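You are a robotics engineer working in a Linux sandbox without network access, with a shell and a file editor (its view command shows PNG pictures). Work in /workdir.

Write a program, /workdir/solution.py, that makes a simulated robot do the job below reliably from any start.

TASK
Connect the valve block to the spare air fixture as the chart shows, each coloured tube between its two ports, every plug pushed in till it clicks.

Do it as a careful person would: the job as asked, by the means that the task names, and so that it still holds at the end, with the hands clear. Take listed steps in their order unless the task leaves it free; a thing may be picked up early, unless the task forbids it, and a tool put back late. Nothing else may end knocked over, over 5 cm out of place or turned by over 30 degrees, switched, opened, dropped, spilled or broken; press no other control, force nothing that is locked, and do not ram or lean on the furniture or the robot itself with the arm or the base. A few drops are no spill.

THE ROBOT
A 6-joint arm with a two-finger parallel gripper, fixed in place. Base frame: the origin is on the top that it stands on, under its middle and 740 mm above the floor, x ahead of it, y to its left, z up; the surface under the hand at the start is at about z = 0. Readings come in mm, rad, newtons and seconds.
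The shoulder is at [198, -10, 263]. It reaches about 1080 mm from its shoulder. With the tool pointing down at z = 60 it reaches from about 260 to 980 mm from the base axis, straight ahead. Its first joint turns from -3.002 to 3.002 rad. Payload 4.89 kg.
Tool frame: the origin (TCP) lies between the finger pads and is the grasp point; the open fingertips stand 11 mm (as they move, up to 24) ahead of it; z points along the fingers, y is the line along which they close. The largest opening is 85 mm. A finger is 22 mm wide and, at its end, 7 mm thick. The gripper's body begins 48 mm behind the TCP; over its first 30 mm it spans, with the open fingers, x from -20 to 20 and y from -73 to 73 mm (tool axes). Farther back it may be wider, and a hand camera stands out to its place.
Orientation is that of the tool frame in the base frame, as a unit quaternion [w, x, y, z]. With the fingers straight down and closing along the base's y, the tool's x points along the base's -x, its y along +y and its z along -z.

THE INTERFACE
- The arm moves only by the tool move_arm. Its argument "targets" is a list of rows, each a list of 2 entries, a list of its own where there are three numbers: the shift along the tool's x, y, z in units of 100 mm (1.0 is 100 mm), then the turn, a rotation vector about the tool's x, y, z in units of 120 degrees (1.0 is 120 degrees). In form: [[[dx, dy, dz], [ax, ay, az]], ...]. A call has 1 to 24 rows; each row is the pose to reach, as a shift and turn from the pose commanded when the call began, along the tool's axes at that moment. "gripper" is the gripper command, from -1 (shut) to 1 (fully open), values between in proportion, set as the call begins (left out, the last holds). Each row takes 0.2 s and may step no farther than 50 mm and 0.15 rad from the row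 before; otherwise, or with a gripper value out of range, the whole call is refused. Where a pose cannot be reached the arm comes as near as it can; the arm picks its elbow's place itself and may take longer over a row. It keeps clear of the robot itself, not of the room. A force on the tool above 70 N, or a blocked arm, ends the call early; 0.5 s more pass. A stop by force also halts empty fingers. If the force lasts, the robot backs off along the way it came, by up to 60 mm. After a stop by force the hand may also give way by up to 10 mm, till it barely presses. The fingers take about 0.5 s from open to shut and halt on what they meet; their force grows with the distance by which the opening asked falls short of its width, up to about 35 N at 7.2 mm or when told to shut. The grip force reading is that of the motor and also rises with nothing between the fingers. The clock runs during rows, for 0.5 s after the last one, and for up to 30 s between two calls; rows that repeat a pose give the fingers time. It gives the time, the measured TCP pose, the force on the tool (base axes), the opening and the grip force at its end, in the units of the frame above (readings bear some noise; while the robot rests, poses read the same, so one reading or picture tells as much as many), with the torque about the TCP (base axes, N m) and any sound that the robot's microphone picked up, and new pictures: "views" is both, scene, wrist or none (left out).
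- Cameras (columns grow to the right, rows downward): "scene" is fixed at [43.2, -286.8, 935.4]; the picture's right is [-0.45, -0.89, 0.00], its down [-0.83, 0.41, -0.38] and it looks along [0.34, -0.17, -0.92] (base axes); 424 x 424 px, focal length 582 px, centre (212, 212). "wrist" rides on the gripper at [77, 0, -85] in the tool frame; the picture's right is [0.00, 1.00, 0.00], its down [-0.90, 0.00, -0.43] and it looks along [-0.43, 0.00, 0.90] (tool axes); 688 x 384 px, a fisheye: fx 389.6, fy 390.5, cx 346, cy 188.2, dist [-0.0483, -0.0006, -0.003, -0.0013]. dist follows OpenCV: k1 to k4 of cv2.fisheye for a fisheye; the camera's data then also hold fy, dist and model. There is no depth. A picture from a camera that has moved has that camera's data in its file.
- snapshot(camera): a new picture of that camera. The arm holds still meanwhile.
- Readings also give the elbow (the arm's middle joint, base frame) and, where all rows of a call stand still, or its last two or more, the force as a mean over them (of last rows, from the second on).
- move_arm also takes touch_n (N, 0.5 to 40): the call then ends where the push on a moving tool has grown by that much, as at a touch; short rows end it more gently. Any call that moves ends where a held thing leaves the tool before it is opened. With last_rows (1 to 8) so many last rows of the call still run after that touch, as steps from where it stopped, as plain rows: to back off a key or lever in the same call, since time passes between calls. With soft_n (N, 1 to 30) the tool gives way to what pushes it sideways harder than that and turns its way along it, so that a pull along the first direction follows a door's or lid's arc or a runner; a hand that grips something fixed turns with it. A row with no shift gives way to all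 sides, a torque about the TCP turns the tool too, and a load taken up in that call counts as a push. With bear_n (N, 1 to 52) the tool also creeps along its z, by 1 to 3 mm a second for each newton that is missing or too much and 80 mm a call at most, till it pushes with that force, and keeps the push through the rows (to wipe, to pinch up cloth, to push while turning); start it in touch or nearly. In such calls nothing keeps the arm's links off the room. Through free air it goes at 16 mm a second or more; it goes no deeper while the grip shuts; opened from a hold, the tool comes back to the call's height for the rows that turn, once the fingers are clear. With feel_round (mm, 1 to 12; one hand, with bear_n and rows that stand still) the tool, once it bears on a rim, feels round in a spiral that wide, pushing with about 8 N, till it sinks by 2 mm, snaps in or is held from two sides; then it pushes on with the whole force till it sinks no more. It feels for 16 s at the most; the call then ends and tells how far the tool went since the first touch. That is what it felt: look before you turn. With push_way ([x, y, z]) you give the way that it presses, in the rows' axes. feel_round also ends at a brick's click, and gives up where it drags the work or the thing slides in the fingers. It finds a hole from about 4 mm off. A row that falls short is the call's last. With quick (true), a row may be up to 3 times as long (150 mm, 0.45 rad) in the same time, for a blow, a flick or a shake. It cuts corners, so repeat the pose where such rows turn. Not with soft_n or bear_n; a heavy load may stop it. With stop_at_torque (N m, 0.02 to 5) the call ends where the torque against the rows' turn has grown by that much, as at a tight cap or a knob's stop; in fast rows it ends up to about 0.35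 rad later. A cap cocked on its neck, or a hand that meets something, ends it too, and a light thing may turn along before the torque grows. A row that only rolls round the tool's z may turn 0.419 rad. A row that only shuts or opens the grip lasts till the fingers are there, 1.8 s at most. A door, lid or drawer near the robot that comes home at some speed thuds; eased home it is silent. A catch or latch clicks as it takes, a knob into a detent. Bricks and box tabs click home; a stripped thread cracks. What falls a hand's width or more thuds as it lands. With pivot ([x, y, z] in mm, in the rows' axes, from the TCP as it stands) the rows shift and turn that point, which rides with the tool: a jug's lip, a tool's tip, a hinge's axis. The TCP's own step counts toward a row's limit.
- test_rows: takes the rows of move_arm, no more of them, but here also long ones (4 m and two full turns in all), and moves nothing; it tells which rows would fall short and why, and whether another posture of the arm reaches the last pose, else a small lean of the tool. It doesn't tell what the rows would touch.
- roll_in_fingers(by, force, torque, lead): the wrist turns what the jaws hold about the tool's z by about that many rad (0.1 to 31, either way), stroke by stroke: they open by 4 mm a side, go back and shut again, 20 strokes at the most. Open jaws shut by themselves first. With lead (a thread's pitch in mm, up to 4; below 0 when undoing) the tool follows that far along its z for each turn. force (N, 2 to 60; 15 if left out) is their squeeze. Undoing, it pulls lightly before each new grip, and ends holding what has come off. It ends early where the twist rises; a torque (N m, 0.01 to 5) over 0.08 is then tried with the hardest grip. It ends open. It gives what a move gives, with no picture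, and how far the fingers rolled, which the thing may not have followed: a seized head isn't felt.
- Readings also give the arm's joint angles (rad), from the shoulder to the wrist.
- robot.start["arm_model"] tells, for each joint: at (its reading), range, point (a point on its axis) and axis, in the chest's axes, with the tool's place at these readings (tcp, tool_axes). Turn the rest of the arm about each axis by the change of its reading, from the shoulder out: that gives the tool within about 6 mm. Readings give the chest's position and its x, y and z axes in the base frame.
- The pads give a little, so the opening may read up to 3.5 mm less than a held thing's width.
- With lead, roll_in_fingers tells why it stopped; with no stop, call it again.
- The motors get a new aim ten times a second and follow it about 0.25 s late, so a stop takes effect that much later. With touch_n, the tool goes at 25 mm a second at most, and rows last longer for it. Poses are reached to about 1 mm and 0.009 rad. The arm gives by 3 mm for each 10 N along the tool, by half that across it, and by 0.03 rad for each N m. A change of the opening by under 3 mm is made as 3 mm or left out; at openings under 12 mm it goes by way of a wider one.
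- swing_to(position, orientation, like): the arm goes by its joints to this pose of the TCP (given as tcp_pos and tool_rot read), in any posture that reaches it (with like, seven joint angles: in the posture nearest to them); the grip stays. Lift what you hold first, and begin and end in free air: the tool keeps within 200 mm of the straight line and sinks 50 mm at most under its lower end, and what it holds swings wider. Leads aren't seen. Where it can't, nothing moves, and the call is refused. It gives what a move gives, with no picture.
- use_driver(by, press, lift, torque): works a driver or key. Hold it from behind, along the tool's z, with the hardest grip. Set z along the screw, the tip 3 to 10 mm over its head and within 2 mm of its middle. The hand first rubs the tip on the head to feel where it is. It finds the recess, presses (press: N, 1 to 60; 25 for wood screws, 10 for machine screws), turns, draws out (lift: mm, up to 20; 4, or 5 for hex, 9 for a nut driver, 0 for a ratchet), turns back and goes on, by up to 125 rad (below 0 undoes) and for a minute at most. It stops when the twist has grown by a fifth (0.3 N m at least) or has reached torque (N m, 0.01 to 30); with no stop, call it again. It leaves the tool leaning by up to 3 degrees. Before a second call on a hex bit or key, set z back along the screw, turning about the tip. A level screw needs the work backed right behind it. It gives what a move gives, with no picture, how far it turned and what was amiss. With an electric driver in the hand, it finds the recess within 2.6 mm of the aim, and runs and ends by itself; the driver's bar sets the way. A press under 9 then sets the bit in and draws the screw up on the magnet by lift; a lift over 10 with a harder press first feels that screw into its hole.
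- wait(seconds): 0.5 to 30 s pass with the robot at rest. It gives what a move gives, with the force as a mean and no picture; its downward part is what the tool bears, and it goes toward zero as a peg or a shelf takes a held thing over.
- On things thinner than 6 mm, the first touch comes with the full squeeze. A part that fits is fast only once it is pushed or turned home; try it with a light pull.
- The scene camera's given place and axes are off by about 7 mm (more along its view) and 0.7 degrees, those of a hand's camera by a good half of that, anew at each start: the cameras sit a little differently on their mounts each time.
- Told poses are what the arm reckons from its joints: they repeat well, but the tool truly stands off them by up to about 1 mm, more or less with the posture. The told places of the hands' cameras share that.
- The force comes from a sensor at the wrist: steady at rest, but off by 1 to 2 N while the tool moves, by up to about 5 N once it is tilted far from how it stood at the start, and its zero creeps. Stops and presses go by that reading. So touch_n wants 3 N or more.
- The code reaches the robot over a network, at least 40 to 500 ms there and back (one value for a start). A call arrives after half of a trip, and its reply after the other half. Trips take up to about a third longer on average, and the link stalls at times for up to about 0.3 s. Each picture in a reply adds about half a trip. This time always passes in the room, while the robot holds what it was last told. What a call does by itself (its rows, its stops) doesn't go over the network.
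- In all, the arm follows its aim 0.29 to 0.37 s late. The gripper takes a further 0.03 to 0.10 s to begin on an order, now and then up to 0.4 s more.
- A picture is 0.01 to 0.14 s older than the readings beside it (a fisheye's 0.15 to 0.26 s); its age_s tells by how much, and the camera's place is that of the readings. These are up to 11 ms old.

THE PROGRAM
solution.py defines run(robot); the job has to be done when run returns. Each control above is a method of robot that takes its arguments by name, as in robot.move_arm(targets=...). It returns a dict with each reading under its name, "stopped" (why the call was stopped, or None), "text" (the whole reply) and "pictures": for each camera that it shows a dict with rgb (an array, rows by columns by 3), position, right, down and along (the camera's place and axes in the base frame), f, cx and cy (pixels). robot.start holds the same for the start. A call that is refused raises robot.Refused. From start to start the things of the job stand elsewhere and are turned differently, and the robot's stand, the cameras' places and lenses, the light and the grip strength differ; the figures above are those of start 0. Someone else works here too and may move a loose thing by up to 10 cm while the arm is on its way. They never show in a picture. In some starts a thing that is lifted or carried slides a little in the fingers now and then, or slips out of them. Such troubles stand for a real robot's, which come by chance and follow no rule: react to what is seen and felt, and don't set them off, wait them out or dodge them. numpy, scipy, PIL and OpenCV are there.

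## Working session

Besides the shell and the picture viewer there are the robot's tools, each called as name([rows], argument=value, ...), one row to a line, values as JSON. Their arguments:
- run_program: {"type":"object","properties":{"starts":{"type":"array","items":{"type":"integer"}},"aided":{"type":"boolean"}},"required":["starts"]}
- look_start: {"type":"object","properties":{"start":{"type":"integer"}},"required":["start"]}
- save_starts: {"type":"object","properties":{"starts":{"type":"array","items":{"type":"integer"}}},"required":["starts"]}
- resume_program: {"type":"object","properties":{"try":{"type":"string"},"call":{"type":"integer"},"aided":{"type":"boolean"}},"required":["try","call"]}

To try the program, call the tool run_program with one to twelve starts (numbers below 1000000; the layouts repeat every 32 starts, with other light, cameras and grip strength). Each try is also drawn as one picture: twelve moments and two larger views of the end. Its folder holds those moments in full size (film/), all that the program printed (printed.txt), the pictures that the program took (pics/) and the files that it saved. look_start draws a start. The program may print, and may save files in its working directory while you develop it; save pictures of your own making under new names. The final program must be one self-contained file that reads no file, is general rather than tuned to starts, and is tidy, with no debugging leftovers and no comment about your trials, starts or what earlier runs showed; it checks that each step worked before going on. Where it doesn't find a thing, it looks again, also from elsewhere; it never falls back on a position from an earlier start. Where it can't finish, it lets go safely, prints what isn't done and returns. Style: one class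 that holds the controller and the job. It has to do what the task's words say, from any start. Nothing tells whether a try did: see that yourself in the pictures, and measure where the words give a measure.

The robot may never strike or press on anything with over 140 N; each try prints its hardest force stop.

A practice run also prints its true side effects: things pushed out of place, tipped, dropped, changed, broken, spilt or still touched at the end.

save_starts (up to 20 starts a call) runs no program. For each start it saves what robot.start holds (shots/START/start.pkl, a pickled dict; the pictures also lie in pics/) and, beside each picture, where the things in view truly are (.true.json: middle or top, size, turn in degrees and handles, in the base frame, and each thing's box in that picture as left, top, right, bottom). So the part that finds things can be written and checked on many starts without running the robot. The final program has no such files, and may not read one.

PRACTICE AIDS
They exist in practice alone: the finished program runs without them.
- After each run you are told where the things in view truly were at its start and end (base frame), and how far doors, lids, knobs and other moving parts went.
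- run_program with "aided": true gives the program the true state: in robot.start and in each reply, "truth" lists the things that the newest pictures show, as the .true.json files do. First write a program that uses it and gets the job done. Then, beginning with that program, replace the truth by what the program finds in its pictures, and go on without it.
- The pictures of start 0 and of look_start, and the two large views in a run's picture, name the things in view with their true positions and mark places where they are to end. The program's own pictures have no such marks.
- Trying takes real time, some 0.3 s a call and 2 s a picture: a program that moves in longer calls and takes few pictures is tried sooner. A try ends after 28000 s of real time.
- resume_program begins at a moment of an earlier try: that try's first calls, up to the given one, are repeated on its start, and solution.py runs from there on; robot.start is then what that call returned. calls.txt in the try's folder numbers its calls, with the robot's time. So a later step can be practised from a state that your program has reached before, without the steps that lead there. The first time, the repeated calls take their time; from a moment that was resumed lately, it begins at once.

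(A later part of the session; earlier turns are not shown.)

View /workdir/tmp/a.png

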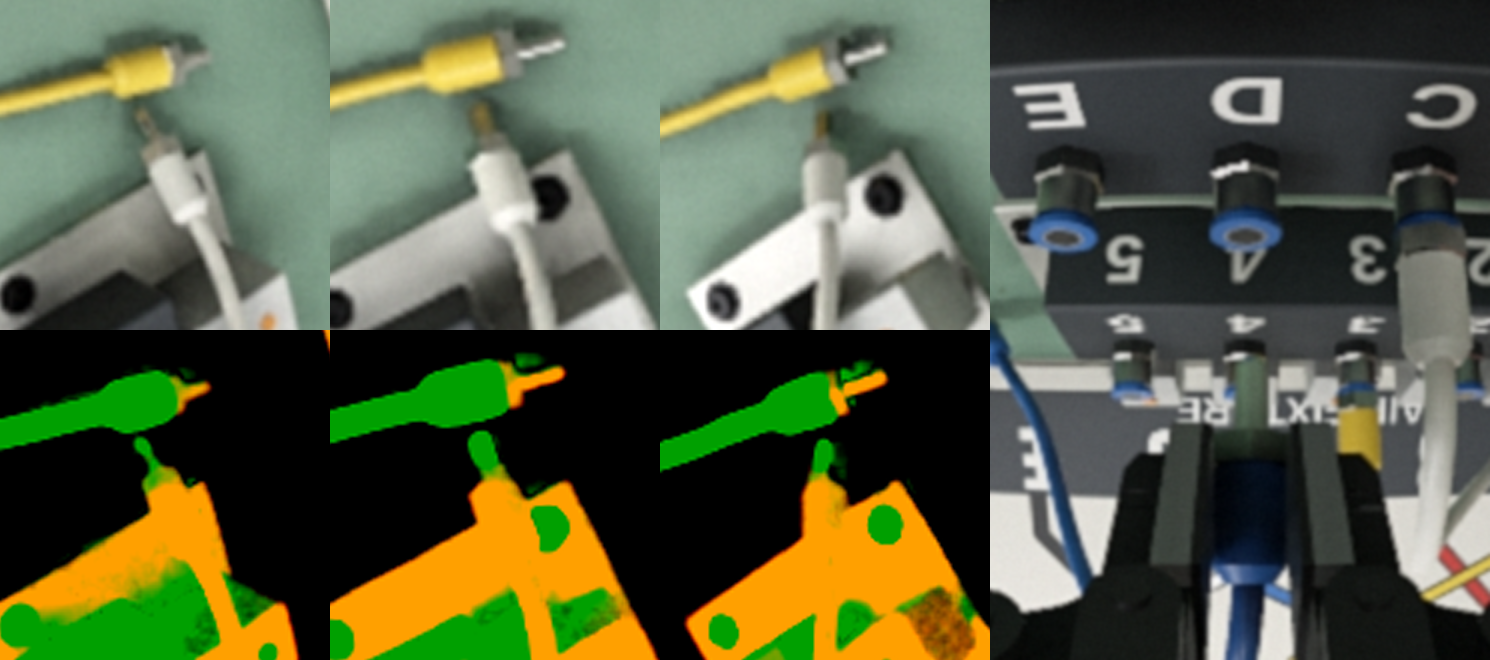

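```bash
cd /workdir && ls && wc -l main.py && cat main.py
```

```text
base_exp.py
core.py
dev.py
exp2.py
lib.py
main.py
pics
runs
shots
solution.py
start0
tmp
801 main.py
"""Connects a valve block to an air fixture with five coloured tubes, as the chart behind them shows.

Lengths are in mm and angles in degrees. A hand pose is (position, (azimuth, lean, roll)): the azimuth
points to the side that carries the camera, and a positive lean tips the hand's body to that side.
A plug is (x, y, z, azimuth, dip): the middle of its sleeve and the way in which its tip points.
"""
from itertools import product
from types import SimpleNamespace

import cv2
import numpy as np
from scipy import ndimage
from scipy.optimize import least_squares, linear_sum_assignment
from scipy.spatial.transform import Rotation

UP = np.array([0.0, 0.0, 1.0])
FLIP = np.diag([1.0, -1.0, -1.0])
CAMERA_AT = np.array([77.0, 0.0, -85.0])
CAMERA_AIM = np.array([-0.35, 0.0, 0.937])
SAFE_Z = 230.0
# Stretched arm, its sideways offset, the link between the first two wrist joints, wrist to grasp point.
ARM_LENGTH, ARM_OFFSET, WRIST_LINK, HAND_LENGTH = 805.0, 134.0, 100.0, 242.0

FIXTURE, VALVE = 0, 1
PITCH = 36.0
PORT_Z = 54.0
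# Block, from and to across its row of ports, half length, height.
BOXES = ((FIXTURE, -101, 18, 100, 11), (FIXTURE, -91, -47, 85, 32), (FIXTURE, -30, 18, 90, 37), (FIXTURE, -8, 8, 80, 80),
         (VALVE, -33, 61, 115, 10), (VALVE, -33, 18, 94, 41), (VALVE, 18, 60, 82, 41), (VALVE, -8, 8, 80, 84))
CHART_FOOT, CHART_RUN, CHART_TOP, CHART_HALF = 134.0, 146.0, 265.0, 215.0

COLOURS = ('red', 'blue', 'yellow', 'black', 'white')
HUES = {'red': (1.0, -0.13), 'blue': (-0.57, 0.43), 'yellow': (0.13, -0.95)}
SLEEVE = 28.0
# Stem, body and tube of a plug: from and to behind the tip, radius.
PLUG_PARTS = ((0.0, 14.0, 2.5), (14.0, 38.7, 6.5), (38.0, 99.0, 3.0))
# Spots on and round a plug that tell it from other things: behind the tip, beside the axis.
PROBES = {'sleeve': ((22, 26, 30, 34), (-4.3, 4.3)), 'beside sleeve': ((20, 25, 30, 35), (-9.5, 9.5)),
          'tube': ((45, 49, 53, 57, 61), (0.0,)), 'beside tube': ((44, 49, 54), (-6.5, 6.5)),
          'nut': ((16.5,), (-3.0, 0.0, 3.0)), 'beside stem': ((4, 9), (-6.0, 6.0)), 'ahead': ((-6, -11, -16), (0.0,))}


def unit(v):
    return v / np.linalg.norm(v, axis=-1, keepdims=True)


def ramp(x, low, high):
    return np.clip((x - low) / (high - low), 0.0, 1.0)


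def pointing(azimuth, dip=0.0):
    a, e = np.radians(azimuth), np.radians(dip)
    return np.stack(np.broadcast_arrays(np.cos(a) * np.cos(e), np.sin(a) * np.cos(e), -np.sin(e)), -1)


def bearing(v):
    return float(np.degrees(np.arctan2(v[1], v[0])))


def nearest_turn(angle, to):
    return to + (angle - to + 180.0) % 360.0 - 180.0


def within_wrist_range(azimuth, place):
    return nearest_turn(azimuth, bearing(place) + 165.0)


def frame(angles):
    return Rotation.from_euler('ZYX', angles, degrees=True).as_matrix() @ FLIP


def angles_of(rot):
    return Rotation.from_matrix(rot @ FLIP).as_euler('ZYX', degrees=True)


def at_height(place, z):
    return np.array([place[0], place[1], z])


def level_grid(centre, half, cell):
    g = np.arange(-int(half / cell), int(half / cell) + 1) * cell
    return np.stack(np.broadcast_arrays(centre[0] + g[None, :], centre[1] + g[:, None], centre[2]), -1)


def view_of(target, azimuth, lean, distance):
    angles = np.array([within_wrist_range(azimuth, target), lean, 0.0])
    return target - frame(angles) @ (CAMERA_AT + distance * CAMERA_AIM), angles


class TubeFitter:
    def __init__(self, robot):
        self.robot = robot
        self.now = robot.start
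        self.shoulder = self.now['chest position'] + np.dot(self.now['arm_model']['point'][0], self.now['chest axes'])
        self.mount = np.zeros(6)
        self.ports = None
        self.ahead = 0.0
        self.chart_side = None
        self.held = None
        self.last_seen = {}

    # ---- moving the arm

    @property
    def pos(self):
        return np.array(self.now['tcp_pos'], float)

    @property
    def rot(self):
        return Rotation.from_quat(np.roll(self.now['tool_rot'], -1)).as_matrix()

    @property
    def angles(self):
        angles, joints = angles_of(self.rot), np.degrees(self.now['joint angles'])
        angles[0] = nearest_turn(angles[0], 180.0 + joints[0] - joints[6])
        return angles

    def too_far(self, pose):
        axis = frame(pose[1])[:, 2]
        wrist = pose[0] - HAND_LENGTH * axis - self.shoulder
        hinge = pointing(bearing(wrist) + np.degrees(np.arccos(min(ARM_OFFSET / np.hypot(*wrist[:2]), 1.0))))
        return np.linalg.norm(wrist - ARM_OFFSET * hinge - WRIST_LINK * unit(np.cross(axis, hinge))) > ARM_LENGTH

    def drawn_in(self, pose):
        inward = -4.0 * pointing(bearing(pose[0] - self.shoulder))
        nearer = ((pose[0] + k * inward, pose[1]) for k in range(80))
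        return next((other for other in nearer if not self.too_far(other)), pose)

    def between(self, stops, step, turn):
        """Poses in short steps through the stops, drawn in towards the shoulder where the arm is too short."""
        poses, (p0, a0) = [], (self.pos, self.angles)
        for p1, a1 in map(self.drawn_in, stops):
            count = int(max(np.linalg.norm(p1 - p0) / step, np.abs(a1 - a0).sum() / turn)) + 1
            poses += [(p0 + (p1 - p0) * t, a0 + (a1 - a0) * t) for t in np.arange(1, count + 1) / count]
            p0, a0 = p1, a1
        return [self.drawn_in(pose) for pose in poses]

    def rows(self, poses):
        here, rot = self.pos, self.rot
        return [[(rot.T @ (p - here) / 100.0).tolist(),
                 (Rotation.from_matrix(rot.T @ frame(a)).as_rotvec(degrees=True) / 120.0).tolist()]
                for p, a in poses]

    def reachable(self, stops):
        paths = (self.between(stops, 4.0 * turn, turn) for turn in (25.0, 45.0, 90.0))
        try:
            return 'fall short' not in self.robot.test_rows(targets=self.rows(next((p for p in paths if len(p) <= 24), [])))['text']
        except self.robot.Refused:
            return False

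    def move(self, stops, step=34.0, turn=7.0, rest=0, opening=None, **options):
        """Goes through the stops in straight lines; False where that was cut short."""
        poses = self.between(stops, step, turn)
        poses += poses[-1:] * rest
        if opening is not None:
            options['gripper'] = min(opening / 42.5 - 1.0, 1.0)
        while poses:
            self.now = self.robot.move_arm(targets=self.rows(poses[:24]), **options)
            poses = poses[24:]
            if self.now['stopped'] or 'out of reach' in self.now['text']:
                return False
        return True

    def grip(self, opening):
        self.move([(self.pos, self.angles)], rest=1, opening=opening)

    def way_up(self):
        if self.pos[2] > SAFE_Z - 15.0:
            return []
        return [(at_height(self.pos, SAFE_Z), self.angles * [1.0, 0.3, 0.0])]

    def let_go(self):
        """Opens a little, draws the fingers off the tube and rises."""
        self.grip(21.0)
        self.held = None
        self.move([(self.pos - 35.0 * self.rot[:, 2], self.angles)], step=15.0)
        self.move(self.way_up())

    # ---- the room round the blocks

    def beside(self, block, across, along, z):
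        return at_height(self.ports[block, 2] + across * pointing(self.ahead) + along * pointing(self.ahead + 90.0), z)

    def room_for(self, pose, opening):
        """The least distance between the hand in this pose and the table, the blocks or the chart."""
        half = opening / 2.0
        fingers = [(x, side * y, z, 0.0) for x in (-11, 11) for side in (-1, 1)
                   for y, z in ((6.5, 24), (half + 7, 24), (half + 9, 5), (half + 16, -12))]
        knuckles = [(0, side * y, z, 16) for side in (-1, 1) for y, z in ((half + 22, -28), (55, -58))]
        body = [(0, 0, -70, 32), (77, 0, -85, 26), (0, 0, -115, 42), (0, 0, -165, 50), (0, 0, -215, 55), (0, 0, -260, 58)]
        balls = np.array(fingers + knuckles + body, float)
        points = pose[0] + balls[:, :3] @ frame(pose[1]).T
        local = (points - self.ports[:, 2, None] * [1, 1, 0]) @ np.array([pointing(self.ahead), pointing(self.ahead + 90.0), UP]).T
        gaps = [points[:, 2]]
        for block, near, far, length, top in BOXES:
            u, v, z = local[block].T
            gaps.append(np.linalg.norm(np.maximum([near - u, u - far, np.abs(v) - length, z - top], 0.0), axis=0) - 1.0)
        u, v, z = local[VALVE].T
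        front = ((CHART_FOOT - u) * CHART_TOP + z * CHART_RUN) / np.hypot(CHART_RUN, CHART_TOP)
        aside = -1.0 if self.chart_side is None else np.abs(v - self.chart_side) - CHART_HALF
        gaps.append(np.maximum(np.maximum(front, z - CHART_TOP), aside) - 6.0)
        return float((np.min(gaps, 0) - balls[:, 3]).min())

    # ---- cameras

    def camera(self, picture, mount=None):
        mount = self.mount if mount is None else mount
        axes = np.array([picture['right'], picture['down'], picture['along']], float)
        if picture.get('model') != 'fisheye':
            return np.asarray(picture['position'], float), axes
        turn = Rotation.from_rotvec(mount[3:], degrees=True).as_matrix()
        return picture['position'] + mount[:3] @ axes, turn.T @ axes

    def project(self, picture, points, mount=None):
        place, axes = self.camera(picture, mount)
        c = (points - place) @ axes.T
        if picture.get('model') == 'fisheye':
            side = np.maximum(np.hypot(c[..., 0], c[..., 1]), 1e-9)
            theta = np.arctan2(side, c[..., 2])
            scale = theta * np.polyval(np.r_[picture['dist'][::-1], 1.0], theta ** 2) / side
        else:
            scale = 1.0 / np.maximum(c[..., 2], 1e-3)
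        pixels = np.stack([picture['cx'] + picture['f'] * c[..., 0] * scale,
                           picture['cy'] + picture.get('fy', picture['f']) * c[..., 1] * scale], -1)
        pixels[c[..., 2] < 10.0] = -99.0
        return pixels

    def sample(self, picture, image, points):
        pixels = self.project(picture, points).astype(np.float32).reshape(-1, points.shape[-2], 2)
        return cv2.remap(image, pixels, None, cv2.INTER_LINEAR).reshape(points.shape[:-1] + image.shape[2:])

    def snap(self):
        picture = dict(self.robot.snapshot(camera='wrist')['pictures']['wrist'])
        picture['hand'] = (self.pos, self.rot, self.now['finger_gap'])
        return picture

    def snap_from(self, pose):
        """A picture from this pose, or None where the hand can't get there."""
        return self.snap() if self.move(self.way_up() + [pose], rest=1, opening=85.0) else None

    def look(self, spot, azimuth, distance):
        """Three pictures of a spot from above, spread across the given azimuth."""
        spreads = ((-170, 0, 170), (-250, -85, 85), (-85, 85, 250), (-250, -125, 0), (0, 125, 250))
        for turn, spread, tilt in product((0.0, 180.0, 25.0, -25.0), spreads, (0.0, 15.0, -15.0, 30.0)):
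            rot = Rotation.from_rotvec(tilt * pointing(bearing(spot) - 90.0), degrees=True).as_matrix() @ frame((azimuth + turn, -12.0, 0.0))
            place, angles = spot - rot @ (CAMERA_AT + distance * CAMERA_AIM), angles_of(rot)
            place[2], angles[0] = max(place[2], SAFE_Z), within_wrist_range(angles[0], spot)
            poses = [(place + shift * pointing(azimuth + turn + 90.0), angles) for shift in spread]
            poses = min(poses, poses[::-1], key=lambda row: np.linalg.norm(row[0][0] - self.pos))
            if all(not self.too_far(pose) and self.room_for(pose, 85.0) > 10.0 for pose in poses) and self.reachable(self.way_up() + poses):
                return [picture for picture in map(self.snap_from, poses) if picture is not None]
        return []

    def maps(self, picture):
        """For each tube colour an image of three layers: has that colour, is not the mat, is not hidden by the fingers."""
        if 'maps' in picture:
            return picture['maps']
        tone = np.log(cv2.GaussianBlur(picture['rgb'].astype(np.float32), (0, 0), 0.6) + 8.0)
        hue, light = tone[..., [0, 2]] - tone[..., 1:2], tone.mean(2)
        mat = (hue.sum(2) < -0.25) & (np.abs(hue[..., 0] - hue[..., 1]) < 0.35) & (light > 3.8)
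        mat |= mat.sum() < 500
        hue = hue - np.median(hue[mat], axis=0)
        off = np.linalg.norm(hue, axis=2)
        bare = (mat & (off < 0.07)).astype(np.float32)
        light = light - ((cv2.GaussianBlur(light * bare, (0, 0), 14) + 0.02 * np.median(light[mat]))
                         / (cv2.GaussianBlur(bare, (0, 0), 14) + 0.02))
        tint = hue - np.float32([0.19, 0.15])
        strength = np.linalg.norm(tint, axis=2)
        own = {'black': ramp(strength, 0.4, 0.28) * ramp(light, -0.25, -0.7),
               'white': ramp(strength, 0.2, 0.1) * ramp(light, -0.35, 0.0)}
        for colour, ideal in HUES.items():
            along = tint @ unit(np.float32(ideal))
            own[colour] = ramp(along / np.linalg.norm(ideal), 0.2, 0.65) * ramp(along / (strength + 1e-3), 0.7, 0.88)
        thing = np.maximum(ramp(off, 0.08, 0.17), ramp(light, -0.45, -0.8))
        pos, rot, gap = picture['hand']
        reach = 24.0 - 13.0 * (gap / 85.0) ** 2.3
        (left, top), (right, _) = self.project(picture, pos + np.array([[11, -gap / 2, reach], [11, gap / 2, reach]]) @ rot.T)
        rows, cols = np.indices(light.shape)
        seen = (rows < top - 6) | ((cols > left + 6) & (cols < right - 6))
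        picture['maps'] = {colour: (np.dstack([own[colour], thing, seen]) * seen[..., None]).astype(np.float32) for colour in COLOURS}
        return picture['maps']

    def gather(self, picture, colour, points):
        return self.sample(picture, self.maps(picture)[colour], points)

    # ---- finding the ports and reading the chart

    def find_rows(self, picture):
        """Two parallel rows of five blue collars, roughly, or None."""
        place, axes = self.camera(picture)
        if axes[2, 2] > -0.1:
            return None
        cell = 1.5
        grid = level_grid(place + axes[2] * (PORT_Z - place[2]) / axes[2, 2], 450.0, cell)
        tone = np.log(picture['rgb'].astype(np.float32) + 12.0)
        blue = tone[..., 2] - 0.5 * (tone[..., 0] + tone[..., 1])
        top = self.sample(picture, blue - np.median(blue) - 0.1, grid).clip(0.0, 0.5)
        radius = np.linalg.norm(level_grid(np.zeros(3), 16.0, cell), axis=-1)
        ring, halo = (radius > 3.5) & (radius < 7.5), (radius > 11.0) & (radius < 16.0)
        kernel = (ring / ring.sum() - 2.5 * halo / halo.sum()).astype(np.float32)
        score = cv2.GaussianBlur(cv2.filter2D(top, -1, kernel), (0, 0), 1.0)
        peaks = (score == ndimage.maximum_filter(score, 9)) & (score > 0.03)
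        spots, weights = grid[peaks], np.minimum(score[peaks], 0.2)
        lines = []
        for i, j in zip(*np.triu_indices(len(spots), 1)):
            if abs(np.linalg.norm(spots[i] - spots[j]) - 4 * PITCH) < 14.0:
                line = np.linspace(spots[i], spots[j], 5)
< truncated lines 322-540 >
...= np.sin(np.radians(slant)), np.cos(np.radians(slant))
            inward = min(11.0, depth / max(abs(cos), 1e-6) / 2.0)
            sleeve = np.array([(inward - 11.0) * np.sign(sin * cos), 0.0, 24.0 - (depth - inward * abs(cos)) / abs(sin)])
            rot = Rotation.from_rotvec(spin * way, degrees=True).as_matrix() @ frame(self.attitude(slant, *plug[3:]))
            place, angles = plug[:3] - rot @ sleeve, angles_of(rot)
            angles[0] = within_wrist_range(angles[0], place)
            if all(not self.too_far(pose) and self.room_for(pose, opening) > 0.5 for pose in ((place + lift * UP, angles) for lift in (0, 30, 70))):
                clutter = self.clutter(pictures, (place, angles), opening)
                cost = clutter + 0.8 * rank + abs(spin) / 20.0 + (10.0 - depth) / 4.0 + (24.0 - opening) / 8.0
                options.append(SimpleNamespace(cost=cost, clutter=clutter, plug=plug, slant=slant, spin=spin,
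                                               opening=opening, depth=depth, pose=(place, angles)))
        beyond_reach = set()
        for grasp in sorted(options, key=lambda grasp: grasp.cost):
            if (grasp.slant, grasp.spin) not in beyond_reach and self.reachable(self.approach(grasp.pose) + [grasp.pose]):
                return grasp
            beyond_reach.add((grasp.slant, grasp.spin))
        return None

    def holding(self):
        return 10.0 < self.now['finger_gap'] < 16.0

    def take(self, colour, grasp):
        """Checks that the plug is still there, comes down on it and shuts; the hand is up again where that fails."""
        if (self.move(self.approach(grasp.pose), rest=1, opening=grasp.opening)
                and self.likeness([self.snap()], colour, grasp.plug) > 0.12):
            self.move([grasp.pose], step=4.0, rest=1, touch_n=10.0)
            if np.linalg.norm(self.pos - grasp.pose[0]) < grasp.depth - 3.0:
                self.grip(0.0)
                if self.holding():
                    tip = grasp.plug[:3] + SLEEVE * pointing(*grasp.plug[3:])
                    self.held = SimpleNamespace(slant=grasp.slant, tip=self.rot.T @ (tip - self.pos) * [1, 0, 1])
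                    return True
                self.grip(grasp.opening)
        self.move(self.way_up())
        return False

    @staticmethod
    def attitude(slant, azimuth, dip):
        lean = dip + abs(slant) - 90.0
        return np.array([azimuth, lean, 0.0] if slant > 0 else [azimuth + 180.0, -lean, 0.0])

    @property
    def tip(self):
        return self.pos + self.rot @ self.held.tip

    def carrying(self, tip, azimuth, dip):
        """The hand pose that puts the held plug's tip there, pointing that way."""
        angles = self.attitude(self.held.slant, azimuth, dip)
        angles[0] = within_wrist_range(angles[0], tip)
        return tip - frame(angles) @ self.held.tip, angles

    def carry(self, stops, step=20.0):
        return self.move(stops, step=step) and self.holding()

    def raise_tube(self, plug):
        """Peels a loose tube off the table till it hangs from the held plug."""
        tip, back = self.tip, -pointing(plug[3])
        upright = 90.0 - abs(self.held.slant)
        routes = [[self.carrying(tip + 40.0 * UP, plug[3], 0.0), self.carrying(tip + 120.0 * UP + 0.3 * run * back, plug[3], 0.3 * upright),
                   self.carrying(at_height(tip + run * back, 360.0), plug[3], 0.8 * upright)] for run in (120.0, 40.0, -40.0)]
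        return self.carry(next(filter(self.reachable, routes), routes[0]), step=25.0)

    # ---- plugging in

    def facing_port(self, port, azimuths, way_in):
        """The first of the hand's azimuths at which it can come in, push and draw back."""
        for azimuth in azimuths:
            place, angles = self.carrying(port - 15.0 * UP, azimuth, 90.0)
            back = place - 35.0 * frame(angles)[:, 2]
            if self.reachable(way_in(azimuth) + [(place, angles + [0.0, 5.0, 0.0]), (back, angles + [0.0, 5.0, 0.0])]):
                return azimuth
        return None

    def press(self, **options):
        """Pushes the held plug straight down; tells whether it clicked."""
        self.now = self.robot.move_arm(targets=[[[0, 0, 0], [0, 0, 0]]] * 3, push_way=(self.rot.T @ -UP).tolist(), **options)
        return 'snap' in str(self.now.get('heard'))

    def holds_fast(self):
        """Tries the plug with a light pull."""
        seated, before = (self.pos, self.angles), self.now['force'][2]
        self.move([(seated[0] + 2.5 * UP, seated[1])], rest=3)
        pull = before - self.now['force'][2]
        self.move([seated], rest=1)
        return pull > 3.0

    def push_in(self, port, azimuth):
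        """Feels the held plug into the port and pushes till it clicks."""
        aim, spiral = port, 4.0
        for _ in range(4):
            if not self.carry([self.carrying(aim + 10.0 * UP, azimuth, 90.0)], step=6.0):
                return False
            self.move([self.carrying(aim + 1.5 * UP, azimuth, 90.0)], step=3.0, rest=1, touch_n=5.0)
            clicked = self.press(bear_n=20.0, feel_round=spiral)
            went = np.array(self.now.get('the tool went since the first touch', np.zeros(3)), float)
            slid = np.linalg.norm(went[:2])
            if not clicked and went[2] < -3.0 and slid < 4.0:
                clicked = self.press(bear_n=24.0, feel_round=1.0)
            if not self.holding():
                return False
            if (clicked or went[2] < -8.0) and self.holds_fast():
                return True
            if went[2] < -3.0 and slid > 3.5:
                # The tip has dropped off the collar's rim, so the bore lies a collar's radius back.
                aim = aim + went * [1, 1, 0] * (1.0 - 8.3 / slid)
            elif went[2] > -3.0:
                spiral = 7.0
            self.move([(self.pos + max(port[2] + 10.0 - self.tip[2], 5.0) * UP, self.angles)], step=4.0, touch_n=12.0)
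        return False

    def side_of(self, index):
        """The azimuth in which the loose end of a tube in this fixture port is to lie."""
        return self.ahead + (55.0, 60.0, 72.0, -62.0, -58.0)[index]

    def lay_loose(self, lane):
        """Lays the hanging tube straight along a line on the table, the held plug last."""
        azimuth = self.ahead + 180.0
        start, end = self.beside(FIXTURE, 130.0, lane, 330.0), self.beside(FIXTURE, -150.0, lane, 12.0)
        stops = [(start, 0.8 * (90.0 - abs(self.held.slant))), (at_height(0.5 * (start + end), 150.0), 0.0), (end + 15.0 * UP, 0.0), (end, 0.0)]
        self.carry([self.carrying(tip, azimuth, dip) for tip, dip in stops])
        self.let_go()

    def lay_tied(self, anchor, azimuth):
        """Sets the held end of a half-connected tube down on the table beside the blocks."""
        if self.holding():
            out = pointing(azimuth)
            self.carry(self.swing(anchor, azimuth) + [self.carrying(at_height(anchor + radius * out, z), azimuth, dip)
                                                      for radius, z, dip in ((205.0, 170.0, 20.0), (215.0, 70.0, 35.0), (215.0, 14.0, 35.0))])
        self.let_go()

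    def swing(self, anchor, azimuth):
        """The way up and round the tube's plugged end, over the tubes that are connected."""
        start = nearest_turn(bearing(self.tip - anchor), self.ahead)
        stops = [(start, 205.0, 170.0, 20.0)] + [(turn, 175.0, 250.0, 0.0) for turn in np.linspace(start, azimuth, 5)]
        return [(self.pos + 60.0 * UP, self.angles)] + [self.carrying(at_height(anchor + radius * pointing(turn), z), turn, dip)
                                                        for turn, radius, z, dip in stops]

    def find_loose(self, colour, index):
        """Looks for a loose tube on both sides of the blocks: (its plugs, pictures)."""
        side = 1.0 if index <= 2 else -1.0
        spots = [self.beside(FIXTURE, 30.0, along * side, 0.0) for along in (210.0, -210.0, 0.0, 380.0, -400.0)]
        for spot in ([self.last_seen[colour]] if colour in self.last_seen else []) + spots:
            pictures = self.look(spot, self.ahead + 90.0, 480.0)
            plugs = self.find_plugs(pictures, colour, spot, 330.0, 14.0)[:2]
            if plugs:
                self.last_seen[colour] = at_height(np.mean([plug[:3] - 150.0 * pointing(plug[3]) for plug in plugs], 0), 0.0)
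                return plugs, pictures
        return [], []

    def move_aside(self, colour, plugs, pictures):
        """Takes a loose tube in any way that fits and lays it where there is most room."""
        slants = (60.0, 75.0, 90.0, 110.0, 130.0, -60.0, -90.0, -120.0)
        grasps = [grasp for grasp in (self.plan_grasp(plug, pictures, slants) for plug in plugs) if grasp]
        if not grasps:
            return
        lanes = np.arange(-170.0, -340.0, -20.0)
        views = self.look(self.beside(FIXTURE, 0.0, -250.0, 0.0), self.ahead + 90.0, 480.0)

        def taken(lane):
            points = np.array([self.beside(FIXTURE, u, lane + v, 4.0) for u in np.r_[-160:-90:5, -90:200:20] for v in range(-30, 31, 4)])
            return sum(self.gather(view, colour, points)[:, 1].sum() for view in views)

        lane = min(lanes, key=taken)
        found = self.measure(colour, min(grasps, key=lambda grasp: grasp.cost).plug)
        grasp = found and self.plan_grasp(*found, slants)
        if grasp and self.take(colour, grasp):
            if self.raise_tube(grasp.plug):
                self.last_seen[colour] = self.beside(FIXTURE, 0.0, lane, 0.0)
                self.lay_loose(lane)
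            else:
                self.let_go()

    def plug_first_end(self, colour, index):
        """Picks up a loose tube, plugs it into the fixture and leaves its other end lying to the side."""
        port, out = self.ports[FIXTURE, index], pointing(self.side_of(index))
        plugs, pictures = self.find_loose(colour, index)
        grasps = [grasp for grasp in (self.plan_grasp(plug, pictures, (45.0, 52.0)) for plug in plugs) if grasp]
        grasp = None
        for rough in sorted(grasps, key=lambda rough: rough.cost):
            found = self.measure(colour, rough.plug)
            if not found:
                return False
            grasp = self.plan_grasp(*found, (45.0, 52.0))
            if grasp and grasp.clutter < 4.0:
                break
            grasp = None
        if grasp is None:
            self.move_aside(colour, plugs, pictures)
            return False
        if not self.take(colour, grasp):
            return False

        def way_in(azimuth):
            return [self.carrying(tip, azimuth, dip) for tip, dip in (
                (at_height(port + 150.0 * out, 360.0), 70.0), (port + 150.0 * out + 90.0 * UP, 90.0),
                (port + 110.0 * out + 40.0 * UP, 90.0), (port + 25.0 * UP, 90.0))]

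        if self.raise_tube(grasp.plug):
            turns = (15.0, 22.0, 30.0, 38.0, 46.0, 0.0) if index <= 2 else (0.0, 10.0, 20.0, 30.0, 40.0)
            azimuth = self.facing_port(port, [self.ahead + 180.0 + turn for turn in turns], way_in)
            if azimuth is not None and self.carry(way_in(azimuth)) and self.push_in(port, azimuth):
                self.let_go()
                return True
        if self.holding() and self.carry([(at_height(self.pos, 400.0), self.angles * [1.0, 0.2, 0.0])]):
            self.last_seen[colour] = self.beside(FIXTURE, 0.0, -260.0, 0.0)
            self.lay_loose(-260.0)
        else:
            self.let_go()
        return False

    def find_tied(self, colour, index):
        """Looks round the fixture port for the free end of the tube in it: (plug, pictures) or None."""
        anchor, side = self.ports[FIXTURE, index], self.side_of(index) - self.ahead
        for turn in (0.85 * side, 0.0, 1.8 * side, -side, 180.0, -1.8 * side):
            spot = at_height(anchor + 190.0 * pointing(self.ahead + (0.8 * turn if abs(turn) < 90.0 else turn)), 20.0)
            pictures = self.look(spot, self.ahead + turn, 315.0)
            for plug in self.find_plugs(pictures, colour, spot, 150.0, 130.0):
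                if 50.0 < np.linalg.norm(plug[:3] - anchor) < 300.0:
                    if np.linalg.norm(plug[:3] - spot) < 80.0 and abs(nearest_turn(plug[3] - self.ahead - turn, 0.0)) < 40.0:
                        return plug, pictures
                    return self.measure(colour, plug)
        return None

    def plug_second_end(self, colour, index, valve_index):
        """Takes the free end of a tube that sits in the fixture and arches it over into the valve block."""
        anchor, port = self.ports[FIXTURE, index], self.ports[VALVE, valve_index]
        rest = self.ahead + 0.75 * (self.side_of(index) - self.ahead)
        found = self.find_tied(colour, index)
        if not found:
            return False
        grasp = self.plan_grasp(*found, (35.0, 28.0))
        if grasp is None:
            grasp = self.plan_grasp(*found, (50.0, 70.0, 90.0, -50.0, -70.0, -90.0))
            if grasp and self.take(colour, grasp):
                self.lay_tied(anchor, rest)
            return False
        if not self.take(colour, grasp):
            return False
        line, span = nearest_turn(bearing(port - anchor), self.ahead), np.linalg.norm((port - anchor)[:2])

        def way_in(azimuth):
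            return [self.carrying(at_height(anchor + (span + 55.0) * pointing(line), 170.0), 0.5 * (line + azimuth), 45.0),
                    self.carrying(at_height(anchor + (span + 20.0) * pointing(line), 110.0), azimuth, 80.0),
                    self.carrying(port + 25.0 * UP, azimuth, 90.0)]

        if self.carry(self.swing(anchor, line)):
            turn = np.clip(line - self.ahead, -15.0, 15.0)
            azimuth = self.facing_port(port, [self.ahead + turn, self.ahead, self.ahead - turn], way_in)
            if azimuth is not None and self.carry(way_in(azimuth)) and self.push_in(port, azimuth):
                self.let_go()
                return True
        self.lay_tied(anchor, rest)
        return False

    # ---- the job

    def run(self):
        if not self.survey():
            print('Not done: the valve block and the fixture were not found.')
            return
        chart = self.read_chart()
        if chart is None:
            print('Not done: the chart could not be read.')
            return
        for colour in sorted(chart, key=lambda colour: (2, 1, 0, 3, 4).index(chart[colour][0])):
            index, valve_index = chart[colour]
            name = f'the {colour} tube ({valve_index + 1} to {"ABCDE"[index]})'
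            if not any(self.plug_first_end(colour, index) for _ in range(6)):
                print(f'Not done: {name} is not plugged in.')
            elif not any(self.plug_second_end(colour, index, valve_index) for _ in range(6)):
                print(f'Not done: {name} is plugged into the fixture only.')
        self.move(self.way_up() + [view_of(self.ports.mean((0, 1)), self.ahead + 90.0, -12.0, 400.0)], opening=85.0)


def run(robot):
    TubeFitter(robot).run()
```

```bash
cd /workdir && cat dev.py tmp/s.sh tmp/off.py tmp/res.py tmp/m.py; ls tmp; ls runs* -d; ls shots | head -50
```

```text
# ---------------------------------------------------------------- development wrapper
import pickle, time, traceback
np.set_printoptions(precision=1, suppress=True, linewidth=200)
def brief(o):
    return [l[:110] for l in o['text'].split('\n') if l and not l.startswith(('time','tcp_pos','tool_rot','force:','wrist_t','finger','joint','elbow','chest','mean f','truth'))]
class Spy:
    def __init__(s, r): s.r=r; s.start=r.start; s.Refused=r.Refused; s.n=0; s.truth=None
    def move_arm(s, **k):
        o=s.r.move_arm(**k); s.n+=1
        if o['stopped'] or 'out of reach' in o['text'] or o.get('heard') or 'feel_round' in k:
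            print('   ! call',s.n,'t',o['time'],'pos',np.array(o['tcp_pos']),'F',o['force'],'gap',o['finger_gap'],[l for l in brief(o) if 'it sank and bears' not in l])
        return o
    def snapshot(s, **k):
        o=s.r.snapshot(**k); s.n+=1; s.truth=o.get('truth'); return o
    def test_rows(s, **k):
        s.n+=1; return s.r.test_rows(**k)
    def wait(s, **k):
        s.n+=1; return s.r.wait(**k)
class Dev(TubeFitter):
    k=0
    def snap(s):
        p=super().snap(); p['truth']=s.robot.truth; p['n']=s.robot.n; return p
    def save(s,tag,**d):
        s.k+=1
        if 'pictures' in d: d['pictures']=[{k:v for k,v in p.items() if k!='maps'} for p in d['pictures']]
        pickle.dump(dict(d,mount=s.mount,ports=s.ports,ahead=s.ahead,chart_side=s.chart_side),open(f'{s.k:03d}_{tag}.pkl','wb'))
    def true(s,pictures,colour,near):
        T=[t for p in pictures[::-1] for t in (p.get('truth') or []) if t['name']==colour+' plug']
        return min(T,key=lambda t:np.linalg.norm(t['centre']-near)) if T else None
    def err(s,pictures,colour,plug):
        c=plug[:3]+8*pointing(*plug[3:]); t=s.true(pictures,colour,c)
        if t is None: return ''
        return 'err %s dip %.0f'%(c-t['centre'],abs(plug[4])-abs(90-t.get('tilt',0)))
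    def survey(s):
        r=super().survey(); print('survey',r,s.mount,None if s.ports is None else s.ports[:,2].tolist(),round(s.ahead,1)); return r
    def chart_in(s,p):
        r=super().chart_in(p); s.save('chart',pictures=[p]); print('chart',r,s.chart_side); return r
    def find_plugs(s,pictures,colour,centre,half,top):
        r=super().find_plugs(pictures,colour,centre,half,top)
        s.save('find',pictures=pictures,colour=colour,centre=centre,half=half,top=top)
        print('  find',s.k,colour,half,'n',s.robot.n,'|'.join(' %.2f %s %s '%(s.likeness(pictures,colour,p),p.round(0),s.err(pictures,colour,p)) for p in r)); return r
    def take(s,colour,g):
        r=super().take(colour,g); s.colour=colour
        print('  take',r,'n',s.robot.n,'slant',g.slant,'spin',g.spin,'open',g.opening,'clut %.1f'%g.clutter,'gap',s.now['finger_gap'],s.held.tip if r else '')
        if r: s.inhand('taken')
        return r
    def inhand(s,tag):
        p=s.snap(); sl=np.radians(s.held.slant); way=s.rot@np.array([np.sin(sl),0,np.cos(sl)]); c=s.tip-20*way
        s.save('hand',pictures=[p],colour=s.colour,held=vars(s.held),tag_=tag)
        t=s.true([p],s.colour,c)
        if t: print('    inhand',tag,'n',s.robot.n,'true-est tool',s.rot.T@(t['centre']-c),'tilt',t.get('tilt',0),'est %.0f'%np.degrees(np.arccos(-way[2])))
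    def push_in(s,port,az):
        s.inhand('over')
        r=super().push_in(port,az); print('  push',r,'n',s.robot.n,'az',round(az),'tip-port',s.tip-port,'ang',s.angles); return r
    def holds_fast(s):
        f=s.now['force']; z=s.pos[2]; mv=s.move
        def spy(*a,**k):
            r=mv(*a,**k); print('    pull dz %.1f'%(s.pos[2]-z),f,s.now['force']); return r
        s.move=spy; r=super().holds_fast(); del s.move; return r
    def plug_first_end(s,c,i):
        print('== first',c,'n',s.robot.n,'t',s.now['time']); return super().plug_first_end(c,i)
    def plug_second_end(s,c,i,j):
        print('== second',c,'n',s.robot.n,'t',s.now['time']); return super().plug_second_end(c,i,j)
    def move_aside(s,*a):
        print('  ASIDE',a[0]); return super().move_aside(*a)
    def lay_tied(s,*a):
        print('  LAY TIED'); return super().lay_tied(*a)
    def lay_loose(s,*a):
        print('  LAY LOOSE',a); return super().lay_loose(*a)
def run(robot):
    Dev(Spy(robot)).run()
#!/bin/bash
# short log
grep -v "pull dz\|inhand taken" /workdir/runs/$1/printed.txt | sed -e "s/; the commanded pose is now the measured one//; s/the tool went since the first touch/went/; s/true-est tool//" | cut -c1-${2:-200}
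import sys,pickle,glob,importlib; sys.path.insert(0,'/workdir')
import numpy as np, cv2
from PIL import Image
import main
from main import *
np.set_printoptions(precision=1,suppress=True,linewidth=200)
class R: start=pickle.load(open('/workdir/shots/0/start.pkl','rb'))
def load(f):
    d=pickle.load(open(f,'rb')); c=TubeFitter(R); c.mount=d['mount']; c.ports=d['ports']; c.ahead=d['ahead']; c.chart_side=d['chart_side']; return c,d
def get(run,k): return load(glob.glob(f'/workdir/runs/{run}*/{k:03d}_*.pkl')[0])
def crop(c,p,img,pt,h=45,z=4):
    u,v=c.project(p,np.array([pt]))[0]
    M=np.float32([[z,0,z*(h-u)],[0,z,z*(h-v)]])
    return cv2.warpAffine(img,M,(2*h*z,2*h*z),flags=cv2.INTER_CUBIC)
import pickle
np.set_printoptions(precision=2, suppress=True, linewidth=200)
def make(robot):
    c=TubeFitter.__new__(TubeFitter); c.robot=robot; c.now=robot.start; c.shoulder=np.array([60,0,263.]); c.held=None; c.last_seen={}
    return c
import sys, numpy as np, cv2
from PIL import Image
# usage: m.py out cols scale files...
out=sys.argv[1]; cols=int(sys.argv[2]); sc=float(sys.argv[3]); fs=sys.argv[4:]
ims=[]
for f in fs:
    im=np.array(Image.open(f).convert('RGB'))
    if sc!=1: im=cv2.resize(im,None,fx=sc,fy=sc,interpolation=cv2.INTER_CUBIC if sc>1 else cv2.INTER_AREA)
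    cv2.putText(im,f.split('/')[-1][:-4],(3,14),0,0.5,(255,0,255),1)
    ims.append(im)
H=max(i.shape[0] for i in ims); W=max(i.shape[1] for i in ims)
rows=(len(ims)+cols-1)//cols
M=np.zeros((rows*H,cols*W,3),np.uint8)
for k,i in enumerate(ims):
    M[k//cols*H:k//cols*H+i.shape[0],k%cols*W:k%cols*W+i.shape[1]]=i
Image.fromarray(M).save(out)
a.png
col.py
lay.py
m.py
mont.py
more0.png
more1.png
more2.png
more3.png
off.py
per.py
res.py
rows.py
s.sh
scene0.png
scene1.png
scene2.png
scene3.png
t1.py
t2.py
t3.py
t4.py
t5.py
wrist0.png
wrist1.png
wrist2.png
wrist3.png
runs
0
1
10
11
12
13
14
15
16
17
18
19
2
20
21
22
23
24
25
26
27
28
29
3
30
31
4
5
6
7
8
9
```

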